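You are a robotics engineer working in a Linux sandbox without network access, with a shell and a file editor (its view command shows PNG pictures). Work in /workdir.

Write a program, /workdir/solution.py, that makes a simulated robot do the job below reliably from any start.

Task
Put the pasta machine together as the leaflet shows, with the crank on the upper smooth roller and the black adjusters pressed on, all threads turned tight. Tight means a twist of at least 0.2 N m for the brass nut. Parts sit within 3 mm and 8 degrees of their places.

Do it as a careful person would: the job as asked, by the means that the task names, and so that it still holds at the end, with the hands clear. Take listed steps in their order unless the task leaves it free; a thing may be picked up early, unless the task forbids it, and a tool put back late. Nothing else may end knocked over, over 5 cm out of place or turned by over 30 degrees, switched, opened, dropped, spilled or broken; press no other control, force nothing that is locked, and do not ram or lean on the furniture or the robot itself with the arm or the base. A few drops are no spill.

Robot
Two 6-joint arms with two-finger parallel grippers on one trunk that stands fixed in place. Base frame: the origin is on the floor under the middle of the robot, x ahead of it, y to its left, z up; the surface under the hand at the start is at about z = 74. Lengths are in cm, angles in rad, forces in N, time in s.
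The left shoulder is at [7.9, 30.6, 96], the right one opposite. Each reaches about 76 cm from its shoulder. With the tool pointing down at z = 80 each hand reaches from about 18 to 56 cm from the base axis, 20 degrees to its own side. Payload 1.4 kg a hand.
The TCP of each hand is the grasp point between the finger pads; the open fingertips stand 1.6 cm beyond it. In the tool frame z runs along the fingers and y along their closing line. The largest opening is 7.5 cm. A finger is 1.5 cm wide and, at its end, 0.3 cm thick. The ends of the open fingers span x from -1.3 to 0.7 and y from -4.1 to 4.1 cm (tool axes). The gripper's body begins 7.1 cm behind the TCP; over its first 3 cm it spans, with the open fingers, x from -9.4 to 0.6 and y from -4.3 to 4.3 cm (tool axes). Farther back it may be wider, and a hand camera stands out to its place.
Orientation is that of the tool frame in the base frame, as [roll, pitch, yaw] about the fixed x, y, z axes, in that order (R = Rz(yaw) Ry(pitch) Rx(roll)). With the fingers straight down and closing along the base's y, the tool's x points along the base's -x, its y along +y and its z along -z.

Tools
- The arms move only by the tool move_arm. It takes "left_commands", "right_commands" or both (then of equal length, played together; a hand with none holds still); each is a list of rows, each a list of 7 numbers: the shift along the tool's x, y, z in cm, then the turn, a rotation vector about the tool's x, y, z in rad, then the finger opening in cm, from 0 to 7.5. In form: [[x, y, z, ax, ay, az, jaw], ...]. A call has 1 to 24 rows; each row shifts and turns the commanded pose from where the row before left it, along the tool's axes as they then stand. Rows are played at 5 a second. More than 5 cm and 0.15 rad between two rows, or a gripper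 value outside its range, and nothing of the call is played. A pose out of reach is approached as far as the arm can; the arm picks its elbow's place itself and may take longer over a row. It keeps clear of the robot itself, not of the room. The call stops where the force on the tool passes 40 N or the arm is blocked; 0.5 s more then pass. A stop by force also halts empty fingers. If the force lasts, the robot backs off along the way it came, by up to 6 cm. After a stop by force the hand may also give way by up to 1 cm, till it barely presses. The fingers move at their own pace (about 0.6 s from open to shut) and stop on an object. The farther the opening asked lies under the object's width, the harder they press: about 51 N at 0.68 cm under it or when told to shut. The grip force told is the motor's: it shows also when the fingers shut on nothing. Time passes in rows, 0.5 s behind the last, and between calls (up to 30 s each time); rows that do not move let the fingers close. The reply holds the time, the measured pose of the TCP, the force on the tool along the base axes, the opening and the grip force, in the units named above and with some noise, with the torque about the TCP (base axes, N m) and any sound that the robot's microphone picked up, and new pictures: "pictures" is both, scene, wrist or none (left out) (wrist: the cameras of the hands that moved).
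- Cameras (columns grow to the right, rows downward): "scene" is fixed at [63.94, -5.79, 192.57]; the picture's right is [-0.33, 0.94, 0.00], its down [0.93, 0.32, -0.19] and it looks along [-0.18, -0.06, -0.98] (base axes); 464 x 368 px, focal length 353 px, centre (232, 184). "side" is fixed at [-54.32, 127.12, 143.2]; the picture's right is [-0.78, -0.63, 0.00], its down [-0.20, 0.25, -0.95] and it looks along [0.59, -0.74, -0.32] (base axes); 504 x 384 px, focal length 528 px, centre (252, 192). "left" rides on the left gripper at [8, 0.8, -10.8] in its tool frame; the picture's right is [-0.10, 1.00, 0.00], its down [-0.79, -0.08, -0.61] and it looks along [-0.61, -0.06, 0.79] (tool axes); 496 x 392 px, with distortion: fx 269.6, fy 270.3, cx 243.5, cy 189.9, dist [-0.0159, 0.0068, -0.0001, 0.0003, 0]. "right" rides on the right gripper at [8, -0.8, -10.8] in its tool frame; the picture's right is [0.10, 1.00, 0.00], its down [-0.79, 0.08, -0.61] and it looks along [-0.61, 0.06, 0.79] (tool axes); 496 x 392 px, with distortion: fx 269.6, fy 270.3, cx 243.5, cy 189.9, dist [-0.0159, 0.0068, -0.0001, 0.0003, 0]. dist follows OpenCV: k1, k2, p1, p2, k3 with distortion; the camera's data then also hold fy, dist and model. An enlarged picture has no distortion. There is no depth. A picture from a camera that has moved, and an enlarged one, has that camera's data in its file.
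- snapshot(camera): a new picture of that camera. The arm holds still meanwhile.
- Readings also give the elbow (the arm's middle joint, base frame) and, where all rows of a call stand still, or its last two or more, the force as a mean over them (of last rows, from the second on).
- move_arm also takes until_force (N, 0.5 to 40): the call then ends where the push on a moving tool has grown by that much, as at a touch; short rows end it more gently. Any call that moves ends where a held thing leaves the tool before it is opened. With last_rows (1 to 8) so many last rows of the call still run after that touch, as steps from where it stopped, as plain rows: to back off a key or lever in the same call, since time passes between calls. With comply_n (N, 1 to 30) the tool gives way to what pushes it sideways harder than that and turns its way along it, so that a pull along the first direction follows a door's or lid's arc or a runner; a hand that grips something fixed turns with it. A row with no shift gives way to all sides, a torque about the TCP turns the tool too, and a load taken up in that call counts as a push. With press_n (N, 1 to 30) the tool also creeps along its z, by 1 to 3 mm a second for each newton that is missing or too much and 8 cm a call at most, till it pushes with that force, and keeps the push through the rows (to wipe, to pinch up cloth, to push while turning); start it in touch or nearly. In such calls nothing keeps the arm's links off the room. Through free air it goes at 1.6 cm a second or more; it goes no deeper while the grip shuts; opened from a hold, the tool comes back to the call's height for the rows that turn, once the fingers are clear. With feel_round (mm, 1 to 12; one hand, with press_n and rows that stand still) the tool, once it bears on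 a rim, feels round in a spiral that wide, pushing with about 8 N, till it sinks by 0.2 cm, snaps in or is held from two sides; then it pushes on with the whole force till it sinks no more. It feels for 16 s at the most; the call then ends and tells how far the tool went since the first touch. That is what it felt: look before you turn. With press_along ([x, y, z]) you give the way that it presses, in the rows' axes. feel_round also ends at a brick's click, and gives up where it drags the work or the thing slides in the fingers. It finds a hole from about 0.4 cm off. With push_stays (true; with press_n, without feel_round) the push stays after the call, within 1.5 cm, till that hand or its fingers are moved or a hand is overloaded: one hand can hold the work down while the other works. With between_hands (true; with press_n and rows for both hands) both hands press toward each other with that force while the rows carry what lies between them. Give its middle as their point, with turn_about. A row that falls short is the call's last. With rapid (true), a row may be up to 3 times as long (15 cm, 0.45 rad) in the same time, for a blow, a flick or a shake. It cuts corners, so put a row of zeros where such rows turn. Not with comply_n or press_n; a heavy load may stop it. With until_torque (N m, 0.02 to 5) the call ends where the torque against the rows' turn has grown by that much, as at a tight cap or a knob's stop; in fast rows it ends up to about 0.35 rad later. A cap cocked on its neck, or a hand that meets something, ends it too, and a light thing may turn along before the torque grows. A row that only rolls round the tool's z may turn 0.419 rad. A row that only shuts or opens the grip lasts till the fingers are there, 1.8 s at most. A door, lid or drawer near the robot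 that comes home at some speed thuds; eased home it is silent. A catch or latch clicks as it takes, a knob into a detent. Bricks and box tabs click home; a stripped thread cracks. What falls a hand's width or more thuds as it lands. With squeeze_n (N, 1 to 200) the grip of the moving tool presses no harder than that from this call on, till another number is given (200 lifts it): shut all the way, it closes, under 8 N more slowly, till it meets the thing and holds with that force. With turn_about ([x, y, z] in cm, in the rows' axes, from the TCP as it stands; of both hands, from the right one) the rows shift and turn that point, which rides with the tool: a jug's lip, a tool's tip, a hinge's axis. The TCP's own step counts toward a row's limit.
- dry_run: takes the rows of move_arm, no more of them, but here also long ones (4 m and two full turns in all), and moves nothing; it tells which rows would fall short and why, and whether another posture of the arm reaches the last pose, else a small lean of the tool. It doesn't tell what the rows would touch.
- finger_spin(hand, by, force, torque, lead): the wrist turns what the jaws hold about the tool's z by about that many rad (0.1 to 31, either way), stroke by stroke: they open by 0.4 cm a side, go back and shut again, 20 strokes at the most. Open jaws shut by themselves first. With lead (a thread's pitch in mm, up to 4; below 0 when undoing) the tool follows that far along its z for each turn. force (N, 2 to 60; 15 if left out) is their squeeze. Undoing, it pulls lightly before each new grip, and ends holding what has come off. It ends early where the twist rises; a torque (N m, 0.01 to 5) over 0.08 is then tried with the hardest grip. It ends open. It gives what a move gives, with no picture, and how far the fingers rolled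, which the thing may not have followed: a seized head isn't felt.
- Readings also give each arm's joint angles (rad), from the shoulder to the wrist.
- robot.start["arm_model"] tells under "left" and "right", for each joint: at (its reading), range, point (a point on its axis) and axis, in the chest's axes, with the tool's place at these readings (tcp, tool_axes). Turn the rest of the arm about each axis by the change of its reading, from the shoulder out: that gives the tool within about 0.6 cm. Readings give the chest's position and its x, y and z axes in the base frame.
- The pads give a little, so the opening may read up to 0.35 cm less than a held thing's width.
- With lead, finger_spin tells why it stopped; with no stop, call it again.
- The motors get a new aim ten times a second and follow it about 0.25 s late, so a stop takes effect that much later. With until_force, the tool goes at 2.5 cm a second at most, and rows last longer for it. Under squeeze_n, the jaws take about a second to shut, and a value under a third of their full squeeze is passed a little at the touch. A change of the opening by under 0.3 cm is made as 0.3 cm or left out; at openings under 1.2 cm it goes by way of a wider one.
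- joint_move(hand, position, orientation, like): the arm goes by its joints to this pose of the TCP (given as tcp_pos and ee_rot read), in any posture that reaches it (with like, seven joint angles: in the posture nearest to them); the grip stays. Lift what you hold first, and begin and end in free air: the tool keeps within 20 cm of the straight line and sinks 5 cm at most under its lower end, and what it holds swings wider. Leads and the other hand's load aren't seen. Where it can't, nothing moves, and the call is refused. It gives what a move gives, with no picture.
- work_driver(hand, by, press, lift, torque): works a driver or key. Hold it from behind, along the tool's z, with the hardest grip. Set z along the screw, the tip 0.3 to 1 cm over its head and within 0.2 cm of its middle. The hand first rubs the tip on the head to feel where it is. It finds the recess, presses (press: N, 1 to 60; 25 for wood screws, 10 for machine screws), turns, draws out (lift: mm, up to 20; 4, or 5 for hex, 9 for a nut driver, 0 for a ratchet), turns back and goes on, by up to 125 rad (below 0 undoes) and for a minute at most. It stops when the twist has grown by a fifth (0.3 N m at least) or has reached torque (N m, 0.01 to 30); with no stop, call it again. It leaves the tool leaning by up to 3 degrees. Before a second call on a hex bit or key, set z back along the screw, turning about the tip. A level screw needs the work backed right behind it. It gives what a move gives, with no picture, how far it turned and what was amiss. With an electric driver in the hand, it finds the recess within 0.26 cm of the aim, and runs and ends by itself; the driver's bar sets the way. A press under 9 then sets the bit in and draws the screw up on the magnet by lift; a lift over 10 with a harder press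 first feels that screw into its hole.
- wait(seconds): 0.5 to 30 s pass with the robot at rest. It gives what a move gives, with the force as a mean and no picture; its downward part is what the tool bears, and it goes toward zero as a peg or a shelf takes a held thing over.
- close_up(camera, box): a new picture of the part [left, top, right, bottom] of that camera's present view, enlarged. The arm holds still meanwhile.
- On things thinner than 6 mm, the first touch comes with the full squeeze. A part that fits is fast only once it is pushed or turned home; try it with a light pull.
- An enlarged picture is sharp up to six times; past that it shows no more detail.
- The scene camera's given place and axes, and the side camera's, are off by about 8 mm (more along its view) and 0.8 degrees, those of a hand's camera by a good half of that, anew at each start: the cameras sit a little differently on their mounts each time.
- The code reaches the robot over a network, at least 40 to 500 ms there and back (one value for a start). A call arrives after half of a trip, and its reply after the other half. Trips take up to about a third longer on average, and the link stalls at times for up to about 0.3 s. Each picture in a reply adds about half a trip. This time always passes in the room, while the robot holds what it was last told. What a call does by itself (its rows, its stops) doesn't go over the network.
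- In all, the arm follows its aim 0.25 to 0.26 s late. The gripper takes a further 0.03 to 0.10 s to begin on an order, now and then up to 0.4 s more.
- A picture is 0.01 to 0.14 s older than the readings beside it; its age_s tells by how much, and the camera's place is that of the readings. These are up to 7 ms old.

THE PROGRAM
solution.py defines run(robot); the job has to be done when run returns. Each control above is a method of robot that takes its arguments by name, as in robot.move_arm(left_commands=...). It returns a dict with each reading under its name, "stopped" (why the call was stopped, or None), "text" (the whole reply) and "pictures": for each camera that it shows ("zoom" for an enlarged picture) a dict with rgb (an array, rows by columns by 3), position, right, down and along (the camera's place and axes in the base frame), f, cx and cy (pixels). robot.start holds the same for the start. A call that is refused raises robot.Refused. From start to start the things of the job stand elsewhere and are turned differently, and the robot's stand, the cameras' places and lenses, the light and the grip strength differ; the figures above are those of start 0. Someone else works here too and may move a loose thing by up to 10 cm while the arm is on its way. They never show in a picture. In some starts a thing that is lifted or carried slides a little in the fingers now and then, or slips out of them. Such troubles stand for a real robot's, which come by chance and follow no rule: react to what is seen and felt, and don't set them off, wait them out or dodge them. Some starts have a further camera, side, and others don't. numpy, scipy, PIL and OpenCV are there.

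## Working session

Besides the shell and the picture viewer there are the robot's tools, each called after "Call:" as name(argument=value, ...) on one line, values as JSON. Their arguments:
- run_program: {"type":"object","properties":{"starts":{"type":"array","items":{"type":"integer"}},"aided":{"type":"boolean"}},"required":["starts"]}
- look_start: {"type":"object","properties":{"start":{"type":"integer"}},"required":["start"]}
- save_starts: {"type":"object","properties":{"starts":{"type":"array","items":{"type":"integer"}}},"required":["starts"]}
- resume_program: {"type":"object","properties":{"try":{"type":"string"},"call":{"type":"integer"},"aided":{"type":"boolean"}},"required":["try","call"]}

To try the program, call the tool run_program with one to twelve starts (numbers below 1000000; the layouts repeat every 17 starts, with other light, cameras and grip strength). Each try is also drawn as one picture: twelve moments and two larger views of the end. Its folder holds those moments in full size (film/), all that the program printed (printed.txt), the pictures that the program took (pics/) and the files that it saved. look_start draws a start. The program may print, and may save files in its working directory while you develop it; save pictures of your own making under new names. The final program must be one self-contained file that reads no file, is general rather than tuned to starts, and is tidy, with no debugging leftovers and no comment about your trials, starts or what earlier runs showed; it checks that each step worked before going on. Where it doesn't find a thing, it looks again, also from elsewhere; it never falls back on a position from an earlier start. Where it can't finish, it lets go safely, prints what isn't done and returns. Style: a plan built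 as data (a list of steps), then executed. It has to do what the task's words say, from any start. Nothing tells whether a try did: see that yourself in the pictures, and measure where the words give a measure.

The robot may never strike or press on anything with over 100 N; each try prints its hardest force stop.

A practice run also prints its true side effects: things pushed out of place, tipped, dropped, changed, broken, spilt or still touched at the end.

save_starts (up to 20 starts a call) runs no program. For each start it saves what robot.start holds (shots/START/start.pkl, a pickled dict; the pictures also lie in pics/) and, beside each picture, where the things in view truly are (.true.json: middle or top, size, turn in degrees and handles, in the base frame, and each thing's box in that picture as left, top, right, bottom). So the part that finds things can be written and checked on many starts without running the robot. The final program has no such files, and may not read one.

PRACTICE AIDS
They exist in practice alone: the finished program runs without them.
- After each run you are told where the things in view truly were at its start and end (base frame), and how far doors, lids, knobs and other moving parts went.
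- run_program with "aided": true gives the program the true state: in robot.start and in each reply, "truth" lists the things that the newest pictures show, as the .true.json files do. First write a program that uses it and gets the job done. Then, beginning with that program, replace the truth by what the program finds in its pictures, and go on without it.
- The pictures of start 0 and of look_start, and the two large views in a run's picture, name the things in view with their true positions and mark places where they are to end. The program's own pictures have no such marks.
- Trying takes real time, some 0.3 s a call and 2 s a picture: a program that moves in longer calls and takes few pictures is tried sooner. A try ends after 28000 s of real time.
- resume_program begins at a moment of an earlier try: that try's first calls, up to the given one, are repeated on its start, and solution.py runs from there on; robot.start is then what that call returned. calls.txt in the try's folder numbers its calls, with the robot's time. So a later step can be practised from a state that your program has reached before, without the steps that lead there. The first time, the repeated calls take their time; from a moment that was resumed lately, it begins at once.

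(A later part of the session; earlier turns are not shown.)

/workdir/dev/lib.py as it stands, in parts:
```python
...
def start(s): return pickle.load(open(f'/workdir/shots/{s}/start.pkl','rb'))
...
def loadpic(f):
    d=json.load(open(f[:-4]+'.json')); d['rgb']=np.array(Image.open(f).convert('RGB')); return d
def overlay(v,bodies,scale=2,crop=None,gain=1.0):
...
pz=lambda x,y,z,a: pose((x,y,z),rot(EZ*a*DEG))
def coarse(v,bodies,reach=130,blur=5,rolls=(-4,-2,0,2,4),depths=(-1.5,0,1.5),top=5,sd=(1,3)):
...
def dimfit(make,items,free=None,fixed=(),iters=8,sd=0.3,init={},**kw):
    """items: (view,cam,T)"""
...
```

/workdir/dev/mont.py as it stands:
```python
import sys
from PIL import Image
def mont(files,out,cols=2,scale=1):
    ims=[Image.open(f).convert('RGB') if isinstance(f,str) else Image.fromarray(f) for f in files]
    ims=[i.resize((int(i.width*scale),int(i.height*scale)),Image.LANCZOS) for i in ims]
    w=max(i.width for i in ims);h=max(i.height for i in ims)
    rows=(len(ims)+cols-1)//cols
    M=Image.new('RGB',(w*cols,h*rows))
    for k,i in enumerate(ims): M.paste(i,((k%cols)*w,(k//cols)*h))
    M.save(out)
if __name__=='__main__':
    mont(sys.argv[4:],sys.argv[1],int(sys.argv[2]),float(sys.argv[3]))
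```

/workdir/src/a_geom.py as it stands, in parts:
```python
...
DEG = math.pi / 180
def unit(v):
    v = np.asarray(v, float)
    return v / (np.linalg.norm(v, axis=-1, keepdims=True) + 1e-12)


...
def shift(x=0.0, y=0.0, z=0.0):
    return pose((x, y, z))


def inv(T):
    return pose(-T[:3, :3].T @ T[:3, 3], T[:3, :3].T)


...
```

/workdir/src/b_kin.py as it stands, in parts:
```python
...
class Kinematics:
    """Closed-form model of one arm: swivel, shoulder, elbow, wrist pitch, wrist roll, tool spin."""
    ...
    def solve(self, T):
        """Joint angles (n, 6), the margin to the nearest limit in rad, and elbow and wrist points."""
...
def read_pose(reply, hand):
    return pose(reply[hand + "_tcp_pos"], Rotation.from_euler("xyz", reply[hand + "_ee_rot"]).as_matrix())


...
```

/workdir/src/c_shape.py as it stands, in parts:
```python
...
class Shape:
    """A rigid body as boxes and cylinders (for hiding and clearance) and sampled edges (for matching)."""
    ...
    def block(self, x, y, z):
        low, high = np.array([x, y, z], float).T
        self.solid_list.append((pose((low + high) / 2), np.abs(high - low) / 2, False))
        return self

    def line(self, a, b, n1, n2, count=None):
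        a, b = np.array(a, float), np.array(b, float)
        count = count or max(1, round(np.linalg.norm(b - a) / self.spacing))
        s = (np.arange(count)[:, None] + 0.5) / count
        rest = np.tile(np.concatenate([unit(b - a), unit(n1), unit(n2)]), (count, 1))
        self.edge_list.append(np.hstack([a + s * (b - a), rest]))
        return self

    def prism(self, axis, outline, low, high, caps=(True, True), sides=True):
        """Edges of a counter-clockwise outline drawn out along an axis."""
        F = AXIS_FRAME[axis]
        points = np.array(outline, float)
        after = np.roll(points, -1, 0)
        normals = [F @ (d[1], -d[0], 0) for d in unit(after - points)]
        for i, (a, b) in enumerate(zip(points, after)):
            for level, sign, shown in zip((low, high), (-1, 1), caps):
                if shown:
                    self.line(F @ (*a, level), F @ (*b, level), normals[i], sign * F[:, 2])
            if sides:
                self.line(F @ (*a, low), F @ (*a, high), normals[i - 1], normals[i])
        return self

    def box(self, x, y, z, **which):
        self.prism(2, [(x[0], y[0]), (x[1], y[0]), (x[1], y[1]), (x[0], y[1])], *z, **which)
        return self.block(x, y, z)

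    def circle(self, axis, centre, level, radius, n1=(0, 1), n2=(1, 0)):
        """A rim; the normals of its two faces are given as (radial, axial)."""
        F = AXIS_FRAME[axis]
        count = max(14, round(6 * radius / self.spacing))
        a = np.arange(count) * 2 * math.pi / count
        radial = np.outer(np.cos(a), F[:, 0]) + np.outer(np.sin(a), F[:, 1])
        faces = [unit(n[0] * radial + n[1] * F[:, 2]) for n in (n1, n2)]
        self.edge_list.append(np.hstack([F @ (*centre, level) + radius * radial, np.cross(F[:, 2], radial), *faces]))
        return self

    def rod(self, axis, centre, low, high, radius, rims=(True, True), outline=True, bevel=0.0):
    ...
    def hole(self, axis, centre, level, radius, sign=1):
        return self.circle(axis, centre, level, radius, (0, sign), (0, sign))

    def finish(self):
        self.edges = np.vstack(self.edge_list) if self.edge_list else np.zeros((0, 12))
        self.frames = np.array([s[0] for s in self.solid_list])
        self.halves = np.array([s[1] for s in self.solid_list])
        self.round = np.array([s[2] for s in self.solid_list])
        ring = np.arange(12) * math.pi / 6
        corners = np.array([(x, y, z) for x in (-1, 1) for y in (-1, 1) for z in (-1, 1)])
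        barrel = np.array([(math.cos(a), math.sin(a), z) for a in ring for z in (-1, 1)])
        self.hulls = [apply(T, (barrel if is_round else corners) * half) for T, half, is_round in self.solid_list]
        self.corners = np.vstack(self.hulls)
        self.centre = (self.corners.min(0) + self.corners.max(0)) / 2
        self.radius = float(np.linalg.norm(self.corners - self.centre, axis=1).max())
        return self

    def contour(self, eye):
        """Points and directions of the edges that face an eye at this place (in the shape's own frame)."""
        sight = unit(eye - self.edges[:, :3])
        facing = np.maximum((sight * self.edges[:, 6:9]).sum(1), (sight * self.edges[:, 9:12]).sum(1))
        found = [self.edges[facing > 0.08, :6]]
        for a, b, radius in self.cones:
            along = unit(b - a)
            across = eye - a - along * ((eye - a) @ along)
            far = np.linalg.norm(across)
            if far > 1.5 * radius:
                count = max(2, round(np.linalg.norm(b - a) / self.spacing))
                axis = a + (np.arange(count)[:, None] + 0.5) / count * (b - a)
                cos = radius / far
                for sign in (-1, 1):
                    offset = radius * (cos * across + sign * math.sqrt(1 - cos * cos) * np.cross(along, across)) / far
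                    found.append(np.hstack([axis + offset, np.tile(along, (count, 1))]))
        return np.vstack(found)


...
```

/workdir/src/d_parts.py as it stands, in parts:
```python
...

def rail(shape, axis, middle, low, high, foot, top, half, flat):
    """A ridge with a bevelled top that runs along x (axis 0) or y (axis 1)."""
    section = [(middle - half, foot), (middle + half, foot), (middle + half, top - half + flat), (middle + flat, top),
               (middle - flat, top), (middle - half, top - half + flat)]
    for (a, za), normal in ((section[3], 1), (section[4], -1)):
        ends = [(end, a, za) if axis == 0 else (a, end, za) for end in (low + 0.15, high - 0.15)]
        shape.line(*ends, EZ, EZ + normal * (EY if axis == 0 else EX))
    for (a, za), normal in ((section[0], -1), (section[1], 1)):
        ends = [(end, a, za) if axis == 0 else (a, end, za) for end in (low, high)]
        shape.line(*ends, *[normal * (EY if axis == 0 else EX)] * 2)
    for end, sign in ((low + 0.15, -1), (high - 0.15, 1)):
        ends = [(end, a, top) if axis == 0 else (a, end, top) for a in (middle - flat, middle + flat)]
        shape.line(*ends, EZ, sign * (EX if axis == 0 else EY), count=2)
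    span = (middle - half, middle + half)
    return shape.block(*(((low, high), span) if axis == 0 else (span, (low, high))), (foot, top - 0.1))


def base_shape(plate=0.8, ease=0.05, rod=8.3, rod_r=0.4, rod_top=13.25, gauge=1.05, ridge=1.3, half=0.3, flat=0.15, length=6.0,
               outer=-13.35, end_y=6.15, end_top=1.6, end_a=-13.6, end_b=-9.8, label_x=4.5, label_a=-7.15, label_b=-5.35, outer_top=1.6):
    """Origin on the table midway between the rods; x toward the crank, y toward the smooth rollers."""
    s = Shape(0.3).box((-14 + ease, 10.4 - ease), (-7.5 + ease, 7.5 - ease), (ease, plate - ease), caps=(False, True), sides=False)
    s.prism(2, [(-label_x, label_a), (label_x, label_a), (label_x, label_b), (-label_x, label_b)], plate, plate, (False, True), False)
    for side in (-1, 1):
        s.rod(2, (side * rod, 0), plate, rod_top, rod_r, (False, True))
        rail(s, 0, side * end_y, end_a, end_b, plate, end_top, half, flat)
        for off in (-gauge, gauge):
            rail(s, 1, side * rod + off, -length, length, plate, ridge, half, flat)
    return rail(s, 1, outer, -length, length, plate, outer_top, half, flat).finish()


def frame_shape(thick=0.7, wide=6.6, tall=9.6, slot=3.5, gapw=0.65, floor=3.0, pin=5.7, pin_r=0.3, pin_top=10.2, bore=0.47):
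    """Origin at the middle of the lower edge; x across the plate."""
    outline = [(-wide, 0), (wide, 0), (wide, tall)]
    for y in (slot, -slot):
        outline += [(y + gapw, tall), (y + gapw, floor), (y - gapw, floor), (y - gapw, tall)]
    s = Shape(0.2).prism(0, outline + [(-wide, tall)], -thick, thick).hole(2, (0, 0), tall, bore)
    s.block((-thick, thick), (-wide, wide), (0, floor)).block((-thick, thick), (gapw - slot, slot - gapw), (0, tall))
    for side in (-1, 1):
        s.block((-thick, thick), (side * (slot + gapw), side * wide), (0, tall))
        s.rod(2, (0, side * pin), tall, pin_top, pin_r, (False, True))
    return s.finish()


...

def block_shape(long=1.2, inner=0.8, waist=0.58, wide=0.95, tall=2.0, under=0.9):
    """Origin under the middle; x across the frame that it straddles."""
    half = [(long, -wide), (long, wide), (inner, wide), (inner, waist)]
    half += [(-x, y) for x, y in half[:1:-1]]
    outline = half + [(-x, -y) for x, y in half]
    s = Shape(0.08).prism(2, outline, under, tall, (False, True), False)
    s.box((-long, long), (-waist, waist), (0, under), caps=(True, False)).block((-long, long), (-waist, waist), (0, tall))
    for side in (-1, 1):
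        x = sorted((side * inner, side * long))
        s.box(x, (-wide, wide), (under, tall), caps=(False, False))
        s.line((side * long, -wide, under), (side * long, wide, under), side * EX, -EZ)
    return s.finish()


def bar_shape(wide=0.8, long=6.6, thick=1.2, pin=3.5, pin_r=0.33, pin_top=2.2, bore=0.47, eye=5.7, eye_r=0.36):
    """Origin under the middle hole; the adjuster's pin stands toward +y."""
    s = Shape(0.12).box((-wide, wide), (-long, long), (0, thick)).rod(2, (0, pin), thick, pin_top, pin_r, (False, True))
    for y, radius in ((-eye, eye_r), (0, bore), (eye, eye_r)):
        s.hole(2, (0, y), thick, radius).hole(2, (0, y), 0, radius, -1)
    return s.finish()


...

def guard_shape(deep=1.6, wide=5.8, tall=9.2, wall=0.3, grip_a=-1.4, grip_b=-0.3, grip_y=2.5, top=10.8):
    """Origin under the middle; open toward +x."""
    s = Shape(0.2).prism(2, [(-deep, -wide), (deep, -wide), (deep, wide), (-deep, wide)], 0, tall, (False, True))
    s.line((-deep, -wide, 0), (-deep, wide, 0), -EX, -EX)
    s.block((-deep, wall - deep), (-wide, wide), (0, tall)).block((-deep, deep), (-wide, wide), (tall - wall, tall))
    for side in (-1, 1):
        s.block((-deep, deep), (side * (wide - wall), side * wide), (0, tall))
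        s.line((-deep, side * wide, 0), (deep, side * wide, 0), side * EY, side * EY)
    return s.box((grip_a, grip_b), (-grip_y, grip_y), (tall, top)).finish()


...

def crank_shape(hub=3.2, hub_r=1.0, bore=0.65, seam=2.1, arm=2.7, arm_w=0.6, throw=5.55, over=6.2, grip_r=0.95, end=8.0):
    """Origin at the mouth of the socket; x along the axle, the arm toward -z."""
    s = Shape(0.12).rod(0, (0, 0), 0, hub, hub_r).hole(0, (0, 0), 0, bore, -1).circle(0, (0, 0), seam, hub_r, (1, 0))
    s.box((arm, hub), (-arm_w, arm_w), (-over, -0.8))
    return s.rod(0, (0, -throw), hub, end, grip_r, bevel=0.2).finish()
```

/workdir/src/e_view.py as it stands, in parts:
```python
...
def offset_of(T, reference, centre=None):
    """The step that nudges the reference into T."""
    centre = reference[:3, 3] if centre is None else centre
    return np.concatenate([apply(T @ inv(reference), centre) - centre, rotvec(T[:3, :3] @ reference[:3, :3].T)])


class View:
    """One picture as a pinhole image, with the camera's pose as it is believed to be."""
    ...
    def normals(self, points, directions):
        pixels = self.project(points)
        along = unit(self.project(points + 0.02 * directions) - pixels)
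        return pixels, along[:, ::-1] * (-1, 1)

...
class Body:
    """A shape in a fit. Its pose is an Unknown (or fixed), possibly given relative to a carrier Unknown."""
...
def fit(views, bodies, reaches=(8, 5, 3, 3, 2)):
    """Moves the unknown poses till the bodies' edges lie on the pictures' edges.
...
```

Call:
run_program(starts=[2])

```text
start 2: the program ran to its end; ended at 194 s after 124 calls; force stops 3, the hardest at 48 N; side effects: none; picture: runs/009_start2/film.png
truly, at the start (base frame, cm): machine base middle [45.5, 2.8, 80.6], turned -90.0 degrees; smooth roller middle [35.2, 31.5, 76.6], turned -90.0 degrees; ribbed roller middle [41.7, 31.5, 76.6], turned -90.0 degrees; smooth roller middle [48.2, 31.5, 76.6], turned -90.0 degrees; ribbed roller middle [28.7, 31.5, 76.6], turned -90.0 degrees; slide block middle [33.7, 13.7, 75.0], turned -24.0 degrees; slide block middle [27.6, 16.7, 75.0], turned 135.0 degrees; side frame middle [58.3, -24.1, 79.9], turned -115.0 degrees; top bar middle [29.6, -15.5, 75.1], turned -116.0 degrees; slide block middle [32.9, 7.6, 75.0], turned 166.0 degrees; slide block middle [41.1, -12.7, 75.0], turned -22.0 degrees; side frame middle [55.3, -30.5, 79.9], turned -115.0 degrees; top bar middle [38.1, -38.4, 75.1], turned -19.0 degrees; gear guard middle [58.0, 26.8, 79.4], turned -10.0 degrees; crank handle middle [29.5, -2.8, 75.0], turned -91.0 degrees; brass nut middle [58.1, 4.0, 74.9], turned 162.0 degrees
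truly, at the end (base frame, cm): machine base middle [45.5, 2.8, 80.6], turned -90.0 degrees; smooth roller middle [35.2, 31.5, 76.6], turned -90.0 degrees; ribbed roller middle [41.7, 31.5, 76.6], turned -90.0 degrees; smooth roller middle [48.2, 31.5, 76.6], turned -90.0 degrees; ribbed roller middle [28.7, 31.5, 76.6], turned -90.0 degrees; slide block middle [33.7, 13.7, 75.0], turned -24.0 degrees; slide block middle [27.6, 16.7, 75.0], turned 135.0 degrees; side frame middle [58.3, -24.1, 79.9], turned -115.0 degrees; top bar middle [29.6, -15.5, 75.1], turned -116.0 degrees; slide block middle [32.9, 7.6, 75.0], turned 166.0 degrees; slide block middle [41.1, -12.7, 75.0], turned -22.0 degrees; side frame middle [55.3, -30.5, 79.9], turned -115.0 degrees; top bar middle [38.1, -38.4, 75.1], turned -19.0 degrees; gear guard middle [58.0, 26.8, 79.4], turned -10.0 degrees; crank handle middle [29.5, -2.8, 75.0], turned -91.0 degrees; brass nut middle [58.1, 4.0, 74.9], turned 162.0 degrees
```

```bash
cd /workdir; cat runs/009*/log.txt | cut -c1-150
```

```text
 t128.1 r at [ 32.91 -28.15  84.08] err [-0.09 -0.15  0.08] rot [-0.9  -0.97 -0.79] F [-1.5, 0.0, 0.1] w 0.0 
press78 t129.8 r at [ 33.14 -28.12  78.64] err [ 0.14 -0.12  0.64] rot [-1.01 -0.28 -0.78] F [0.8, 0.1, 0.7] w 0.0 
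press76 t131.2 r at [ 33.25 -28.13  76.7 ] err [ 0.25 -0.13  0.7 ] rot [-0.9  -0.62 -0.84] F [-0.4, 0.9, -0.5] w 0.0 
press75 t132.7 r at [ 33.38 -28.12  75.77] err [ 0.38 -0.12  0.77] rot [-0.9  -0.91 -0.79] F [-0.6, 1.1, 0.8] w 0.0 
press74 t134.1 r at [ 33.38 -28.11  75.4 ] err [ 0.38 -0.11  1.4 ] rot [-0.9  -0.8  -0.79] F [-0.3, 0.7, 9.9] w 0.0 
press72 t135.6 r at [ 33.41 -28.12  75.29] err [ 0.41 -0.12  3.29] rot [-1.01 -0.17 -0.72] F [-1.7, -0.4, 26.6] w 0.0 
press70 t136.8 r at [ 33.46 -28.32  75.45] err [ 0.46 -0.32  5.45] rot [-1.41  0.41 -0.66] F [0.2, 0.7, 3.6] w 0.0 stopped in row 3 (right hand): the 
press68 t138.2 r at [ 33.45 -28.33  75.35] err [ 0.45 -0.33  7.35] rot [-1.41  0.52 -0.66] F [-1.8, 0.1, 19.3] w 0.0 
press66 t139.7 r at [ 33.3  -28.36  74.98] err [ 0.3  -0.36  8.98] rot [-1.51  2.13 -0.69] F [-1.8, -0.7, 32.8] w 0.0 
press70 t141.3 r at [ 33.5  -28.33  75.49] err [ 0.5  -0.33  5.49] rot [-1.51  1.5  -0.7 ] F [2.3, -0.7, 7.2] w 0.0 
press74 t143.0 r at [ 32.9  -28.36  78.08] err [-0.1  -0.36  4.08] rot [-1.46  1.9  -0.64] F [0.2, -0.1, -0.7] w 0.0 
press78 t144.6 r at [ 33.03 -28.3   82.08] err [ 0.03 -0.3   4.08] rot [-1.46  2.01 -0.58] F [0.6, 0.3, -0.3] w 0.0 
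press84 t146.3 r at [ 33.35 -28.23  88.05] err [ 0.35 -0.23  4.05] rot [-1.46  1.73 -0.58] F [0.4, -0.4, -0.6] w 0.0 
 t148.7 r at [ 36.31 -28.59  88.61] err [0.31 0.41 4.61] rot [ 0.18  2.53 -0.88] F [2.1, 1.1, 1.3] w 0.0 
press78 t150.4 r at [ 36.32 -28.64  83.22] err [0.32 0.36 5.22] rot [ 0.17  0.98 -0.88] F [0.6, 0.4, 1.0] w 0.0 
press76 t151.8 r at [ 36.43 -28.65  81.22] err [0.43 0.35 5.22] rot [ 0.17  0.92 -0.88] F [0.6, 0.9, 0.7] w 0.0 
press75 t153.3 r at [ 36.52 -28.73  80.37] err [0.52 0.27 5.37] rot [ 0.16  0.58 -0.88] F [-0.6, 0.1, 0.7] w 0.0 
press74 t154.8 r at [ 36.51 -28.74  79.36] err [0.51 0.26 5.36] rot [ 0.16  0.69 -0.88] F [0.1, -0.6, 0.9] w 0.0 
press72 t156.2 r at [ 36.39 -28.74  77.17] err [0.39 0.26 5.17] rot [ 0.08  0.87 -0.95] F [-0.2, 1.2, 0.9] w 0.0 
press70 t157.7 r at [ 37.39 -28.7   75.92] err [1.39 0.3  5.92] rot [ 0.19 -1.48 -0.89] F [-1.8, 1.5, 5.3] w 0.0 
press68 t159.3 r at [ 37.28 -28.68  75.66] err [1.28 0.32 7.66] rot [ 0.42 -3.21 -0.78] F [-5.8, 0.8, 8.5] w 0.0 stopped in row 3 (right hand): the fo
press66 t161.0 r at [ 37.23 -28.64  75.67] err [1.23 0.36 9.67] rot [ 0.52 -4.64 -0.77] F [-3.5, 0.4, 4.2] w 0.0 stopped in row 3 (right hand): the fo
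press70 t162.7 r at [ 36.42 -28.66  79.52] err [0.42 0.34 9.52] rot [ 0.5  -3.66 -0.7 ] F [1.5, 0.1, -1.0] w 0.0 
press74 t164.3 r at [ 36.   -28.72  83.28] err [0.   0.28 9.28] rot [ 0.51 -3.26 -0.7 ] F [0.7, -0.9, -1.6] w 0.0 
press78 t165.9 r at [ 35.89 -28.73  87.24] err [-0.11  0.27  9.24] rot [ 0.5  -3.49 -0.7 ] F [0.1, -0.2, -1.3] w 0.0 
press84 t167.6 r at [ 35.6  -28.72  93.38] err [-0.4   0.28  9.38] rot [ 0.5  -3.72 -0.7 ] F [-0.4, 0.4, -0.3] w 0.0 
 t169.4 r at [ 35.11 -28.19 101.64] err [ 0.11 -0.19  9.64] rot [-0.33 -7.28 -0.11] F [-0.8, -0.1, -2.0] w 0.0 
 t172.7 r at [ 43.88 -13.56 102.96] err [-1.62 -2.06 10.96] rot [  0.12  -4.87 -12.28] F [-1.8, -1.3, -1.5] w 0.0 
 t175.0 r at [ 44.57 -13.35  88.96] err [-0.93 -1.85 10.96] rot [ -0.42  -3.74 -10.92] F [0.7, 1.3, 1.7] w 0.0 
push1 t176.4 r at [ 44.46 -13.    88.95] err [-1.04 -2.5  10.95] rot [ -0.42  -3.8  -10.53] F [-1.8, -1.7, -0.3] w 0.0 
push2 t177.9 r at [ 44.91 -11.7   89.06] err [-0.59 -2.2  11.06] rot [ 0.14 -4.57 -9.54] F [-2.8, -2.3, -1.0] w 0.0 
push3 t179.4 r at [ 45.34 -10.59  89.05] err [-0.16 -2.09 11.05] rot [ 0.62 -5.   -9.63] F [-2.5, -1.9, -0.8] w 0.0 
push4 t180.8 r at [45.42 -9.48 89.15] err [-0.08 -1.98 11.15] rot [ 0.8  -5.01 -9.52] F [-3.0, -1.6, -0.5] w 0.0 
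push5 t182.3 r at [45.62 -8.54 89.15] err [ 0.12 -2.04 11.15] rot [ 0.93 -4.8  -9.6 ] F [-1.8, -1.9, -1.1] w 0.0 
push6 t183.7 r at [45.88 -7.41 89.23] err [ 0.38 -1.91 11.23] rot [ 1.27 -4.93 -9.41] F [-1.4, -2.5, 0.8] w 0.0 
push7 t185.2 r at [45.95 -6.49 89.24] err [ 0.45 -1.99 11.24] rot [ 1.29 -4.59 -9.46] F [-2.8, -1.0, -0.5] w 0.0 
push8 t186.6 r at [46.05 -5.47 89.23] err [ 0.55 -1.97 11.23] rot [ 1.35 -4.54 -9.45] F [-3.2, -1.6, -0.2] w 0.0 
push9 t188.1 r at [46.29 -4.52 89.31] err [ 0.79 -2.02 11.31] rot [ 1.47 -4.55 -9.45] F [-2.6, -2.4, -1.6] w 0.0 
push10 t189.5 r at [46.45 -3.42 89.36] err [ 0.95 -1.92 11.36] rot [ 1.65 -4.45 -9.32] F [-3.2, -2.3, -1.0] w 0.0 
push3 t191.4 r at [ 44.76 -10.47  87.75] err [-0.74 -1.97  9.75] rot [ -0.97  -2.1  -10.86] F [2.3, 1.4, 0.8] w 0.0 
 t192.4 r at [ 43.79 -15.61  87.8 ] err [-1.71 -2.11  9.8 ] rot [ -1.76  -1.8  -11.5 ] F [2.1, 1.3, 0.4] w 0.0 
 t194.3 r at [ 43.47 -16.86 103.44] err [-2.03 -1.36  9.44] rot [  0.06  -4.97 -10.75] F [-1.2, 0.3, -1.1] w 0.0 
119.011301279068
```

```bash
cd /workdir/dev; python3 - <<'E'
import re
s=open('../src/d_parts.py').read()
s=s.replace("plate=0.8, ease=0.05, rod=8.3, rod_r=0.4, rod_top=13.25, gauge=1.05, ridge=1.3","plate=1.4, ease=0.05, rod=8.3, rod_r=0.4, rod_top=13.25, gauge=1.05, ridge=1.9").replace("end_top=1.6","end_top=2.1").replace("outer_top=1.6","outer_top=2.1")
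s=s.replace("inner=0.8, waist=0.58, wide=0.95, tall=2.0, under=0.9)","inner=0.75, waist=0.6, wide=0.95, tall=2.0, under=1.0, foot=0.75)").replace("s.box((-long, long), (-waist, waist), (0, under), caps=(True, False)).block((-long, long), (-waist, waist), (0, tall))","s.box((-foot, foot), (-waist, waist), (0, under), caps=(True, False)).block((-long, long), (-waist, waist), (under, tall))")
open('../src/d_parts.py','w').write(s)
E
cat > /tmp/d.py <<'E'
from lib import *
Z=sorted(glob.glob('../runs/009_start2/pics/*zoom.png'))+[sorted(glob.glob('../runs/007_start2/pics/*zoom.png'))[i] for i in (0,1,18)]
B=pz(45.5,2.8,74,-90)@shift(1.8); items=[]
t=time.time()
for f in Z:
    v=View(loadpic(f)); su,cam=coarse(v,[Body(base_shape(),B)],reach=60,blur=4,rolls=(-3,-1.5,0,1.5,3),depths=(-1,0,1),top=3); items.append((v,cam,B)); print('%.2f'%su,end=' ')
print(time.time()-t)
S=dimfit(base_shape,items,fixed=['ease','plate'],iters=10)
pickle.dump([c.T for v,c,T in items],open('/tmp/cams.pkl','wb'))
print(np.mean([c.offset for v,c,T in items],0))
mont([overlay(v,[Body(S,T)],2,gain=1.3) for v,c,T in [items[i] for i in (3,25,41,42)]],'/tmp/a.png',2,.8)
E
python3 - < /tmp/d.py
```

```text
0.83 0.76 0.83 0.80 0.85 0.66 0.79 0.85 0.81 0.83 0.79 0.80 0.80 0.84 0.76 0.76 0.83 0.77 0.78 0.78 0.80 0.78 0.81 0.80 0.79 0.76 0.86 0.80 0.77 0.79 0.81 0.79 0.79 0.82 0.75 0.78 0.82 0.73 0.81 0.77 0.72 0.74 0.92 8.16673731803894
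base_shape rod=8.28(0), rod_r=0.38(0), rod_top=13.44(1), gauge=1.03(0), ridge=2.13(1), half=0.24(0), flat=0.23(0), length=6.16(1), outer=-13.20(1), end_y=6.14(1), end_top=2.12(1), end_a=-13.59(3), end_b=-9.58(2), label_x=4.50(1), label_a=-7.11(1), label_b=-5.31(1), outer_top=2.06(1)
[ 0.339 -0.642 -0.056  0.007  0.014  0.032]
```

View /tmp/a.png

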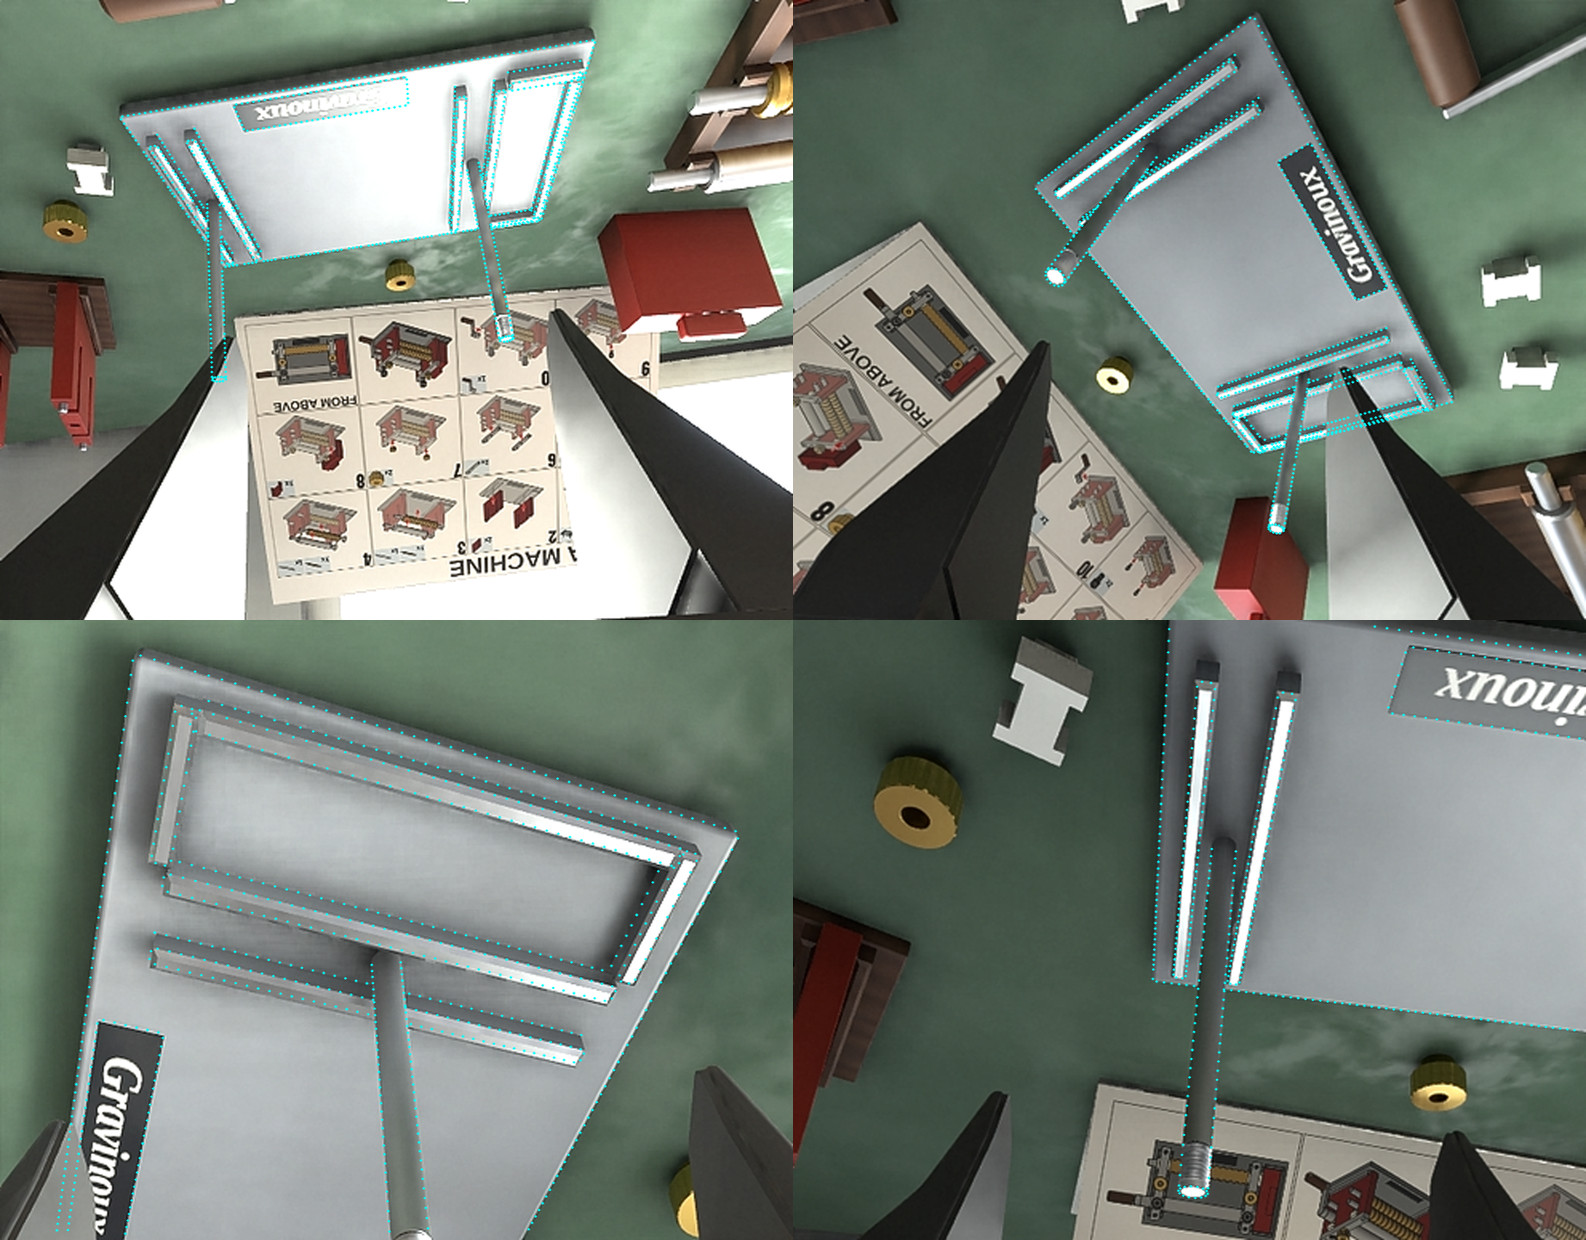

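```bash
cd /workdir/dev; python3 - <<'E'
s=open('../src/c_shape.py').read()
s=s.replace('''    def line(self, a, b, n1, n2, count=None):
''','''    def line(self, a, b, n1, n2, count=None, soft=False):
        """An edge between faces with these normals; a soft (rounded) one shows only against the background."""
''')
s=s.replace("unit(n1), unit(n2)]), (count, 1))","unit(n1), unit(n2), [soft]]), (count, 1))")
s=s.replace("caps=(True, True), sides=True):","caps=(True, True), sides=True, soft=False):").replace("normals[i], sign * F[:, 2])","normals[i], sign * F[:, 2], soft=soft)").replace("normals[i - 1], normals[i])","normals[i - 1], normals[i], soft=soft)")
s=s.replace("np.cross(F[:, 2], radial), *faces]))","np.cross(F[:, 2], radial), *faces,\n                                         np.zeros((count, 1))]))").replace("np.zeros((0, 12))","np.zeros((0, 13))")
s=s.replace('''        facing = np.maximum((sight * self.edges[:, 6:9]).sum(1), (sight * self.edges[:, 9:12]).sum(1))
        found = [self.edges[facing > 0.08, :6]]''','''        facing = np.stack([(sight * self.edges[:, k:k + 3]).sum(1) for k in (6, 9)])
        found = [self.edges[(facing.max(0) > 0.08) & ((facing.min(0) < 0.05) | (self.edges[:, 12] == 0)), :6]]''')
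open('../src/c_shape.py','w').write(s)
s=open('../src/d_parts.py').read()
a=s.index('def rail'); b=s.index('def frame_shape')
s=s[:a]+'''def base_shape(plate=1.2, ease=0.06, rod=8.3, rod_r=0.39, rod_top=13.25, gauge=1.03, ridge=1.92, half=0.22, length=6.0,
               outer=-13.2, end_y=6.14, end_a=-13.45, end_b=-9.75, label_x=4.5, label_a=-7.1, label_b=-5.3):
    """Origin on the table midway between the rods; x toward the crank, y toward the smooth rollers."""
    s = Shape(0.3).box((-14 + ease, 10.4 - ease), (-7.5 + ease, 7.5 - ease), (ease, plate - ease), sides=False, soft=True)
    s.prism(2, [(-label_x, label_a), (label_x, label_a), (label_x, label_b), (-label_x, label_b)], plate, plate, (False, True), False)
    rails = [((outer - half, outer + half), (-length, length))]
    for side in (-1, 1):
        s.rod(2, (side * rod, 0), plate, rod_top, rod_r, (False, False)).hole(2, (side * rod, 0), rod_top, rod_r - 0.08)
        rails.append(((end_a, end_b), (side * end_y - half, side * end_y + half)))
        rails += [((side * rod + off - half, side * rod + off + half), (-length, length)) for off in (-gauge, gauge)]
    for x, y in rails:
        s.box(x, y, (plate, ridge), caps=(False, True), sides=False)
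    return s.finish()


'''+s[b:]
s=s.replace("floor=3.0","floor=3.7").replace("bore=0.47","bore=0.44").replace("eye_r=0.36","eye_r=0.34").replace("pin_r=0.33","pin_r=0.3").replace("tall=9.2, wall=0.3, grip_a=-1.4, grip_b=-0.3","tall=9.0, wall=0.3, grip_a=-1.32, grip_b=-0.38").replace("throw=5.55, over=6.2, grip_r=0.95","throw=5.55, over=6.25, grip_r=1.0")
open('../src/d_parts.py','w').write(s)
E
cat > /tmp/d.py <<'E'
from lib import *
Z=sorted(glob.glob('../runs/009_start2/pics/*zoom.png'))+[sorted(glob.glob('../runs/007_start2/pics/*zoom.png'))[i] for i in (0,1,18)]
B=pz(45.5,2.8,74,-90)@shift(1.8); items=[]
for f in Z:
    v=View(loadpic(f)); su,cam=coarse(v,[Body(base_shape(),B)],reach=60,blur=4,rolls=(-3,-1.5,0,1.5,3),depths=(-1,0,1),top=3); items.append((v,cam,B)); print('%.2f'%su,end=' ')
S=dimfit(base_shape,items,fixed=['plate','rod'],iters=10)
for v,c,T in items: fit([(v,c)],[Body(S,T)],(3,2,2))
pickle.dump([(c.T,c.prior,c.cov,c.centre) for v,c,T in items],open('/tmp/cams.pkl','wb'))
print(np.sqrt(np.diag(items[0][1].cov)))
Z=sorted(glob.glob('../runs/007_start2/pics/*zoom.png'))
def do(make,lst,fixed=(),**kw):
    items=[]
    for i,T in lst:
        v=View(loadpic(Z[i])); su,cam=coarse(v,[Body(make(**kw),T)]); print('%.2f'%su,end=' '); items.append((v,cam,T))
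    S=dimfit(make,items,fixed=fixed,**kw); return [overlay(v,[Body(S,T)],1) for v,c,T in items]
o=do(block_shape,[(2,pz(33.7,13.7,74,-24)),(3,pz(27.6,16.7,74,135)),(17,pz(41.1,-12.7,74,-22))],fixed=['long'])
o+=do(roller_shape,[(5,pz(35.2,32.05,76.6,-90)),(7,pz(28.7,32.05,76.6,-90)),(8,pz(28.7,32.05,76.6,-90))],fixed=['body'],ribbed=False)
mont(o,'/tmp/a.png',3,.8)
E
python3 - < /tmp/d.py
```

```text
0.89 0.88 0.87 0.72 0.88 0.73 0.77 0.87 0.85 0.87 0.89 0.91 0.87 0.85 0.91 0.88 0.90 0.91 0.82 0.88 0.85 0.90 0.77 0.83 0.87 0.83 0.80 0.78 0.80 0.84 0.89 0.82 0.86 0.87 0.86 0.90 0.87 0.83 0.87 0.82 0.79 0.73 0.87 base_shape ease=0.08(0), rod_r=0.39(0), rod_top=13.18(1), gauge=1.03(0), ridge=1.82(1), half=0.24(0), length=6.01(1), outer=-13.20(1), end_y=6.16(1), end_a=-13.46(3), end_b=-9.76(2), label_x=4.50(1), label_a=-7.14(1), label_b=-5.34(1)
[0.094 0.098 0.148 0.004 0.003 0.002]
0.97 0.93 0.90 block_shape inner=0.73(1), waist=0.60(0), wide=0.95(1), tall=1.87(8), under=0.87(8), foot=0.68(8)
0.79 0.71 0.71 roller_shape radius=1.26(1), bevel=0.20(1), axle=0.59(1), tip=11.15(5), gear_a=-10.15(4), gear_b=-9.30(3), gear_r=1.29(2)
```

```bash
cd /workdir/dev; cat > /tmp/c.py <<'E'
from lib import *
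C=pickle.load(open('/tmp/cams.pkl','rb')); L=[l for l in pickle.load(open('../runs/009_start2/log.pkl','rb')) if l[2].get('pic')]
st=start(2)
for h,sl in (('left',slice(0,20)),('right',slice(20,40))):
    k=Kinematics(st,h); print(h)
    for (T,T0,cov,cen),(hh,cmd,r) in list(zip(C,L))[sl]:
        Tt=read_pose(r,h); Tc=inv(Tt)@T0; true=T@inv(Tc); q=k.solve(Tt)[0][0]; qt=k.solve(true)[0][0]; qc=k.solve(cmd)[0][0]
        D=inv(Tt)@true
        print('q',q.round(2),'dq',((qt-q)*1000).round().astype(int),'lag',((q-qc)*1000).round().astype(int),'W',(true[:3,3]-Tt[:3,3]).round(2),(offset_of(true,Tt)[3:]/DEG).round(1))
E
python3 - < /tmp/c.py
```

```text
left
q [ 0.39  0.43  1.22  1.29  1.19 -1.03] dq [ 24  33 -28  20  35  53] lag [  6 -21  21 -21  16  11] W [-0.23 -0.45 -0.63] [2.3 1.7 1.8]
q [0.55 0.37 1.37 1.19 1.58 1.41] dq [-24  34 -16  13  20   9] lag [ -7  30 -10 -11 -17 -12] W [ 0.92  0.99 -1.  ] [1.8 1.  2.1]
q [0.89 0.35 1.53 1.13 1.83 1.66] dq [-28  14   8  -1  28   1] lag [ -2   8 -13  23 -19 -15] W [ 1.09  1.18 -0.74] [ 1.9 -0.5  1.8]
q [1.07 0.09 1.87 0.86 2.1  0.94] dq [-43  57 -84  65   5  -2] lag [ -6  26 -19  29 -21   9] W [1.6  0.38 0.37] [2.1 0.8 2.4]
q [ 0.45  0.39  1.63  0.76  1.13 -0.01] dq [  9  56 -65  43  31  36] lag [  3 -20  24 -23  20  12] W [ 0.53 -0.31 -0.65] [2.1 2.1 1.9]
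q [0.44 0.7  1.11 1.15 1.19 0.86] dq [ -2  65 -80  52  28  25] lag [  9 -26  19 -23 -13 -12] W [ 0.73  0.12 -0.99] [2.3 1.8 1.7]
q [ 0.86 -0.19  2.24  0.46  1.71  0.88] dq [-42  45 -21   5  -3 -11] lag [ -5  18 -20  28 -22 -16] W [ 1.31  0.63 -0.76] [1.5 1.  1.8]
q [ 0.73 -0.4   2.38  0.49  1.83  0.81] dq [-31  41 -12  -8   4   7] lag [ 10  19 -19 -19 -12  14] W [ 0.94  0.44 -0.54] [0.7 0.8 2.2]
q [ 0.56  0.14  1.85  0.68  1.49 -0.31] dq [ 12  50 -42  25  36  40] lag [  9 -16  20 -23  20  11] W [ 0.35 -0.27 -0.62] [1.8 1.2 2.3]
q [ 0.71 -0.01  1.92  0.69  1.69 -0.31] dq [  1  47 -27  12  27  32] lag [ -6  20 -13   1 -18 -10] W [ 0.48 -0.04 -0.73] [1.4 0.9 2.3]
q [ 0.43  0.49  1.26  1.17  1.34 -0.71] dq [ 20  47 -46  27  34  49] lag [  4 -20  17 -19  22  11] W [ 0.03 -0.49 -0.69] [2.1 1.5 2. ]
q [0.88 0.62 0.87 1.35 1.83 1.28] dq [-21  31 -26  19  24  11] lag [ -4 -17   9 -15 -21 -14] W [ 1.17  0.78 -0.72] [ 1.6 -0.1  2.2]
q [0.73 0.39 1.54 0.98 1.77 0.82] dq [-11  47 -40  24  32  18] lag [  4  36 -17  22  16   9] W [ 0.93  0.42 -0.73] [2.2 0.1 2. ]
q [ 0.59  0.65  1.03  1.19  1.53 -0.33] dq [ 10  63 -80  49  33  38] lag [ 10 -22  15 -18  21  19] W [ 0.3  -0.3  -0.66] [2.1 0.8 2. ]
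q [0.72 0.31 1.45 1.11 1.78 1.32] dq [-25  32 -17  11  22   8] lag [ -4  28 -16 -20 -19 -14] W [ 1.1   0.91 -0.79] [1.7 0.3 2.2]
q [1.02 0.27 1.66 1.05 2.15 1.34] dq [-29  17   2 -10  29  -2] lag [  1  25  -8  19 -17  -9] W [ 1.28  0.85 -0.45] [ 1.4 -1.1  1.8]
q [ 0.59  0.43  1.39  1.05  1.43 -0.63] dq [ 16  45 -40  25  35  44] lag [  7 -16  13 -17  17  10] W [ 0.08 -0.31 -0.71] [2.2 0.9 2. ]
q [0.84 0.43 1.26 1.06 1.84 1.17] dq [-23  30 -22  16  20   8] lag [ -4 -13   7 -15 -16 -17] W [ 1.16  0.79 -0.69] [1.5 0.2 2.2]
q [ 0.47  0.02  1.93  0.73  1.34 -0.51] dq [ 19  50 -34  16  36  45] lag [  7  27 -15  -5  19   7] W [ 0.24 -0.37 -0.76] [1.8 1.8 2.1]
q [ 0.27  0.49  1.16  1.42  1.08 -0.68] dq [ 24  52 -55  25  31  53] lag [  4 -13   8 -10  25  11] W [ 0.24 -0.66 -0.62] [2.3 2.1 1.5]
right
q [ 0.56  0.28  1.6   0.91  1.45 -0.66] dq [-23   6  -2  22  -5 -47] lag [  0 -17  18  18  15  23] W [ 0.21 -1.02 -0.24] [-1.1  0.7  1.3]
q [ 0.8   0.58  0.93  1.35  1.83 -0.12] dq [-13   0  10  15  -7 -41] lag [  0 -18   8  -8 -15 -11] W [ 0.06 -0.84 -0.28] [-1.6  1.2  1.5]
q [ 0.38 -0.13  2.31  0.34  1.29  0.12] dq [-16  -9  20  17 -12 -50] lag [ 10  17  -9  14  19 -12] W [-0.63 -0.81 -0.56] [-1.2  0.4  1.7]
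q [0.79 0.04 1.88 0.69 1.78 0.49] dq [ -7 -13  31   3 -11 -41] lag [  1 -17  20 -20 -11 -16] W [-0.51 -0.85 -0.63] [-1.6  0.7  1.9]
q [0.53 0.41 1.55 0.93 1.48 0.96] dq [  0 -12  26   5  -7 -33] lag [  7 -20  23 -20  19 -13] W [-0.81 -0.45 -0.3 ] [-0.6  0.8  1.9]
q [ 0.77  0.54  1.29  1.1   1.81 -0.08] dq [-18  -4  16  11  -8 -42] lag [ -4  -4 -21  23 -14  16] W [ 0.04 -1.07 -0.26] [-1.3  1.4  1.4]
q [ 0.47 -0.19  2.25  0.52  1.16 -0.75] dq [-25   9   1  23 -11 -57] lag [ 10  12 -13  19  17  21] W [ 0.08 -0.81 -0.44] [-1.2  0.   1.5]
q [ 0.09  0.01  2.07  0.65  0.9  -1.31] dq [-12  26 -12   8  -7 -46] lag [  0 -20  26 -23  16  20] W [ 0.39 -0.32 -0.43] [-0.4 -0.4  1.4]
q [ 0.63  0.3   1.6   0.9   1.39 -0.17] dq [-20  -1  13  15 -10 -50] lag [  0 -23  25 -22  -3 -10] W [ 0.   -1.03 -0.38] [-0.9  0.6  1.7]
q [1.05 0.27 1.6  1.01 2.19 0.6 ] dq [ -1  -8  28   9  -3 -25] lag [ -1 -20  20 -19 -15 -16] W [-0.42 -0.88 -0.5 ] [-2.2  1.1  1.1]
q [0.53 0.44 1.19 1.19 1.45 0.56] dq [ -6 -10  26   7  -6 -35] lag [  1 -23  24 -20  18  14] W [-0.54 -0.63 -0.39] [-0.8  0.8  1.7]
q [0.94 0.3  1.66 0.87 2.08 0.31] dq [ -9  -8  27   6  -7 -33] lag [ -3  35 -17  25 -14  15] W [-0.28 -0.99 -0.48] [-2.   1.3  1.2]
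q [1.   0.42 1.49 0.86 1.95 0.48] dq [ -9  -7  30   4  -5 -39] lag [ -4 -17  17  -2  19 -15] W [-0.15 -1.08 -0.61] [-2.2  0.9  1.5]
q [0.45 0.42 1.28 1.23 1.25 1.15] dq [  0 -13  25   6 -10 -32] lag [  6 -14  14 -17  22 -11] W [-0.78 -0.26 -0.17] [0.  0.5 1.8]
q [0.72 0.42 1.48 1.01 1.81 0.99] dq [ -4 -12  30   4 -11 -27] lag [ -2  -1 -10  18 -13  19] W [-0.71 -0.68 -0.38] [-0.8  1.4  1.3]
q [0.59 0.6  1.1  1.12 1.46 0.4 ] dq [ -6  -9  27   8  -6 -38] lag [  4 -24  21 -15  16  19] W [-0.48 -0.73 -0.41] [-0.9  0.9  1.8]
q [ 0.77  0.28  1.45  1.06  1.81 -0.05] dq [-14  -1  11  18  -7 -38] lag [ -4  28 -18  22 -12  18] W [-0.12 -0.91 -0.32] [-1.7  1.3  1.3]
q [ 0.56  0.44  1.49  0.92  1.46 -0.61] dq [-17   7  -4  22  -4 -48] lag [  4 -23  26   7  19  19] W [ 0.12 -0.87 -0.23] [-1.1  0.7  1.7]
q [0.77 0.21 1.65 0.88 1.74 0.13] dq [-13  -4  14  17  -8 -40] lag [ -4  26 -15 -12 -13 -16] W [-0.23 -0.95 -0.36] [-1.6  1.1  1.5]
q [1.13 0.16 1.83 0.84 2.08 0.85] dq [-26   2   5  16 -28 -50] lag [ -3  10 -17   2 -15 -14] W [ 0.18 -0.97 -0.41] [-2.1  1.9  1.4]
```

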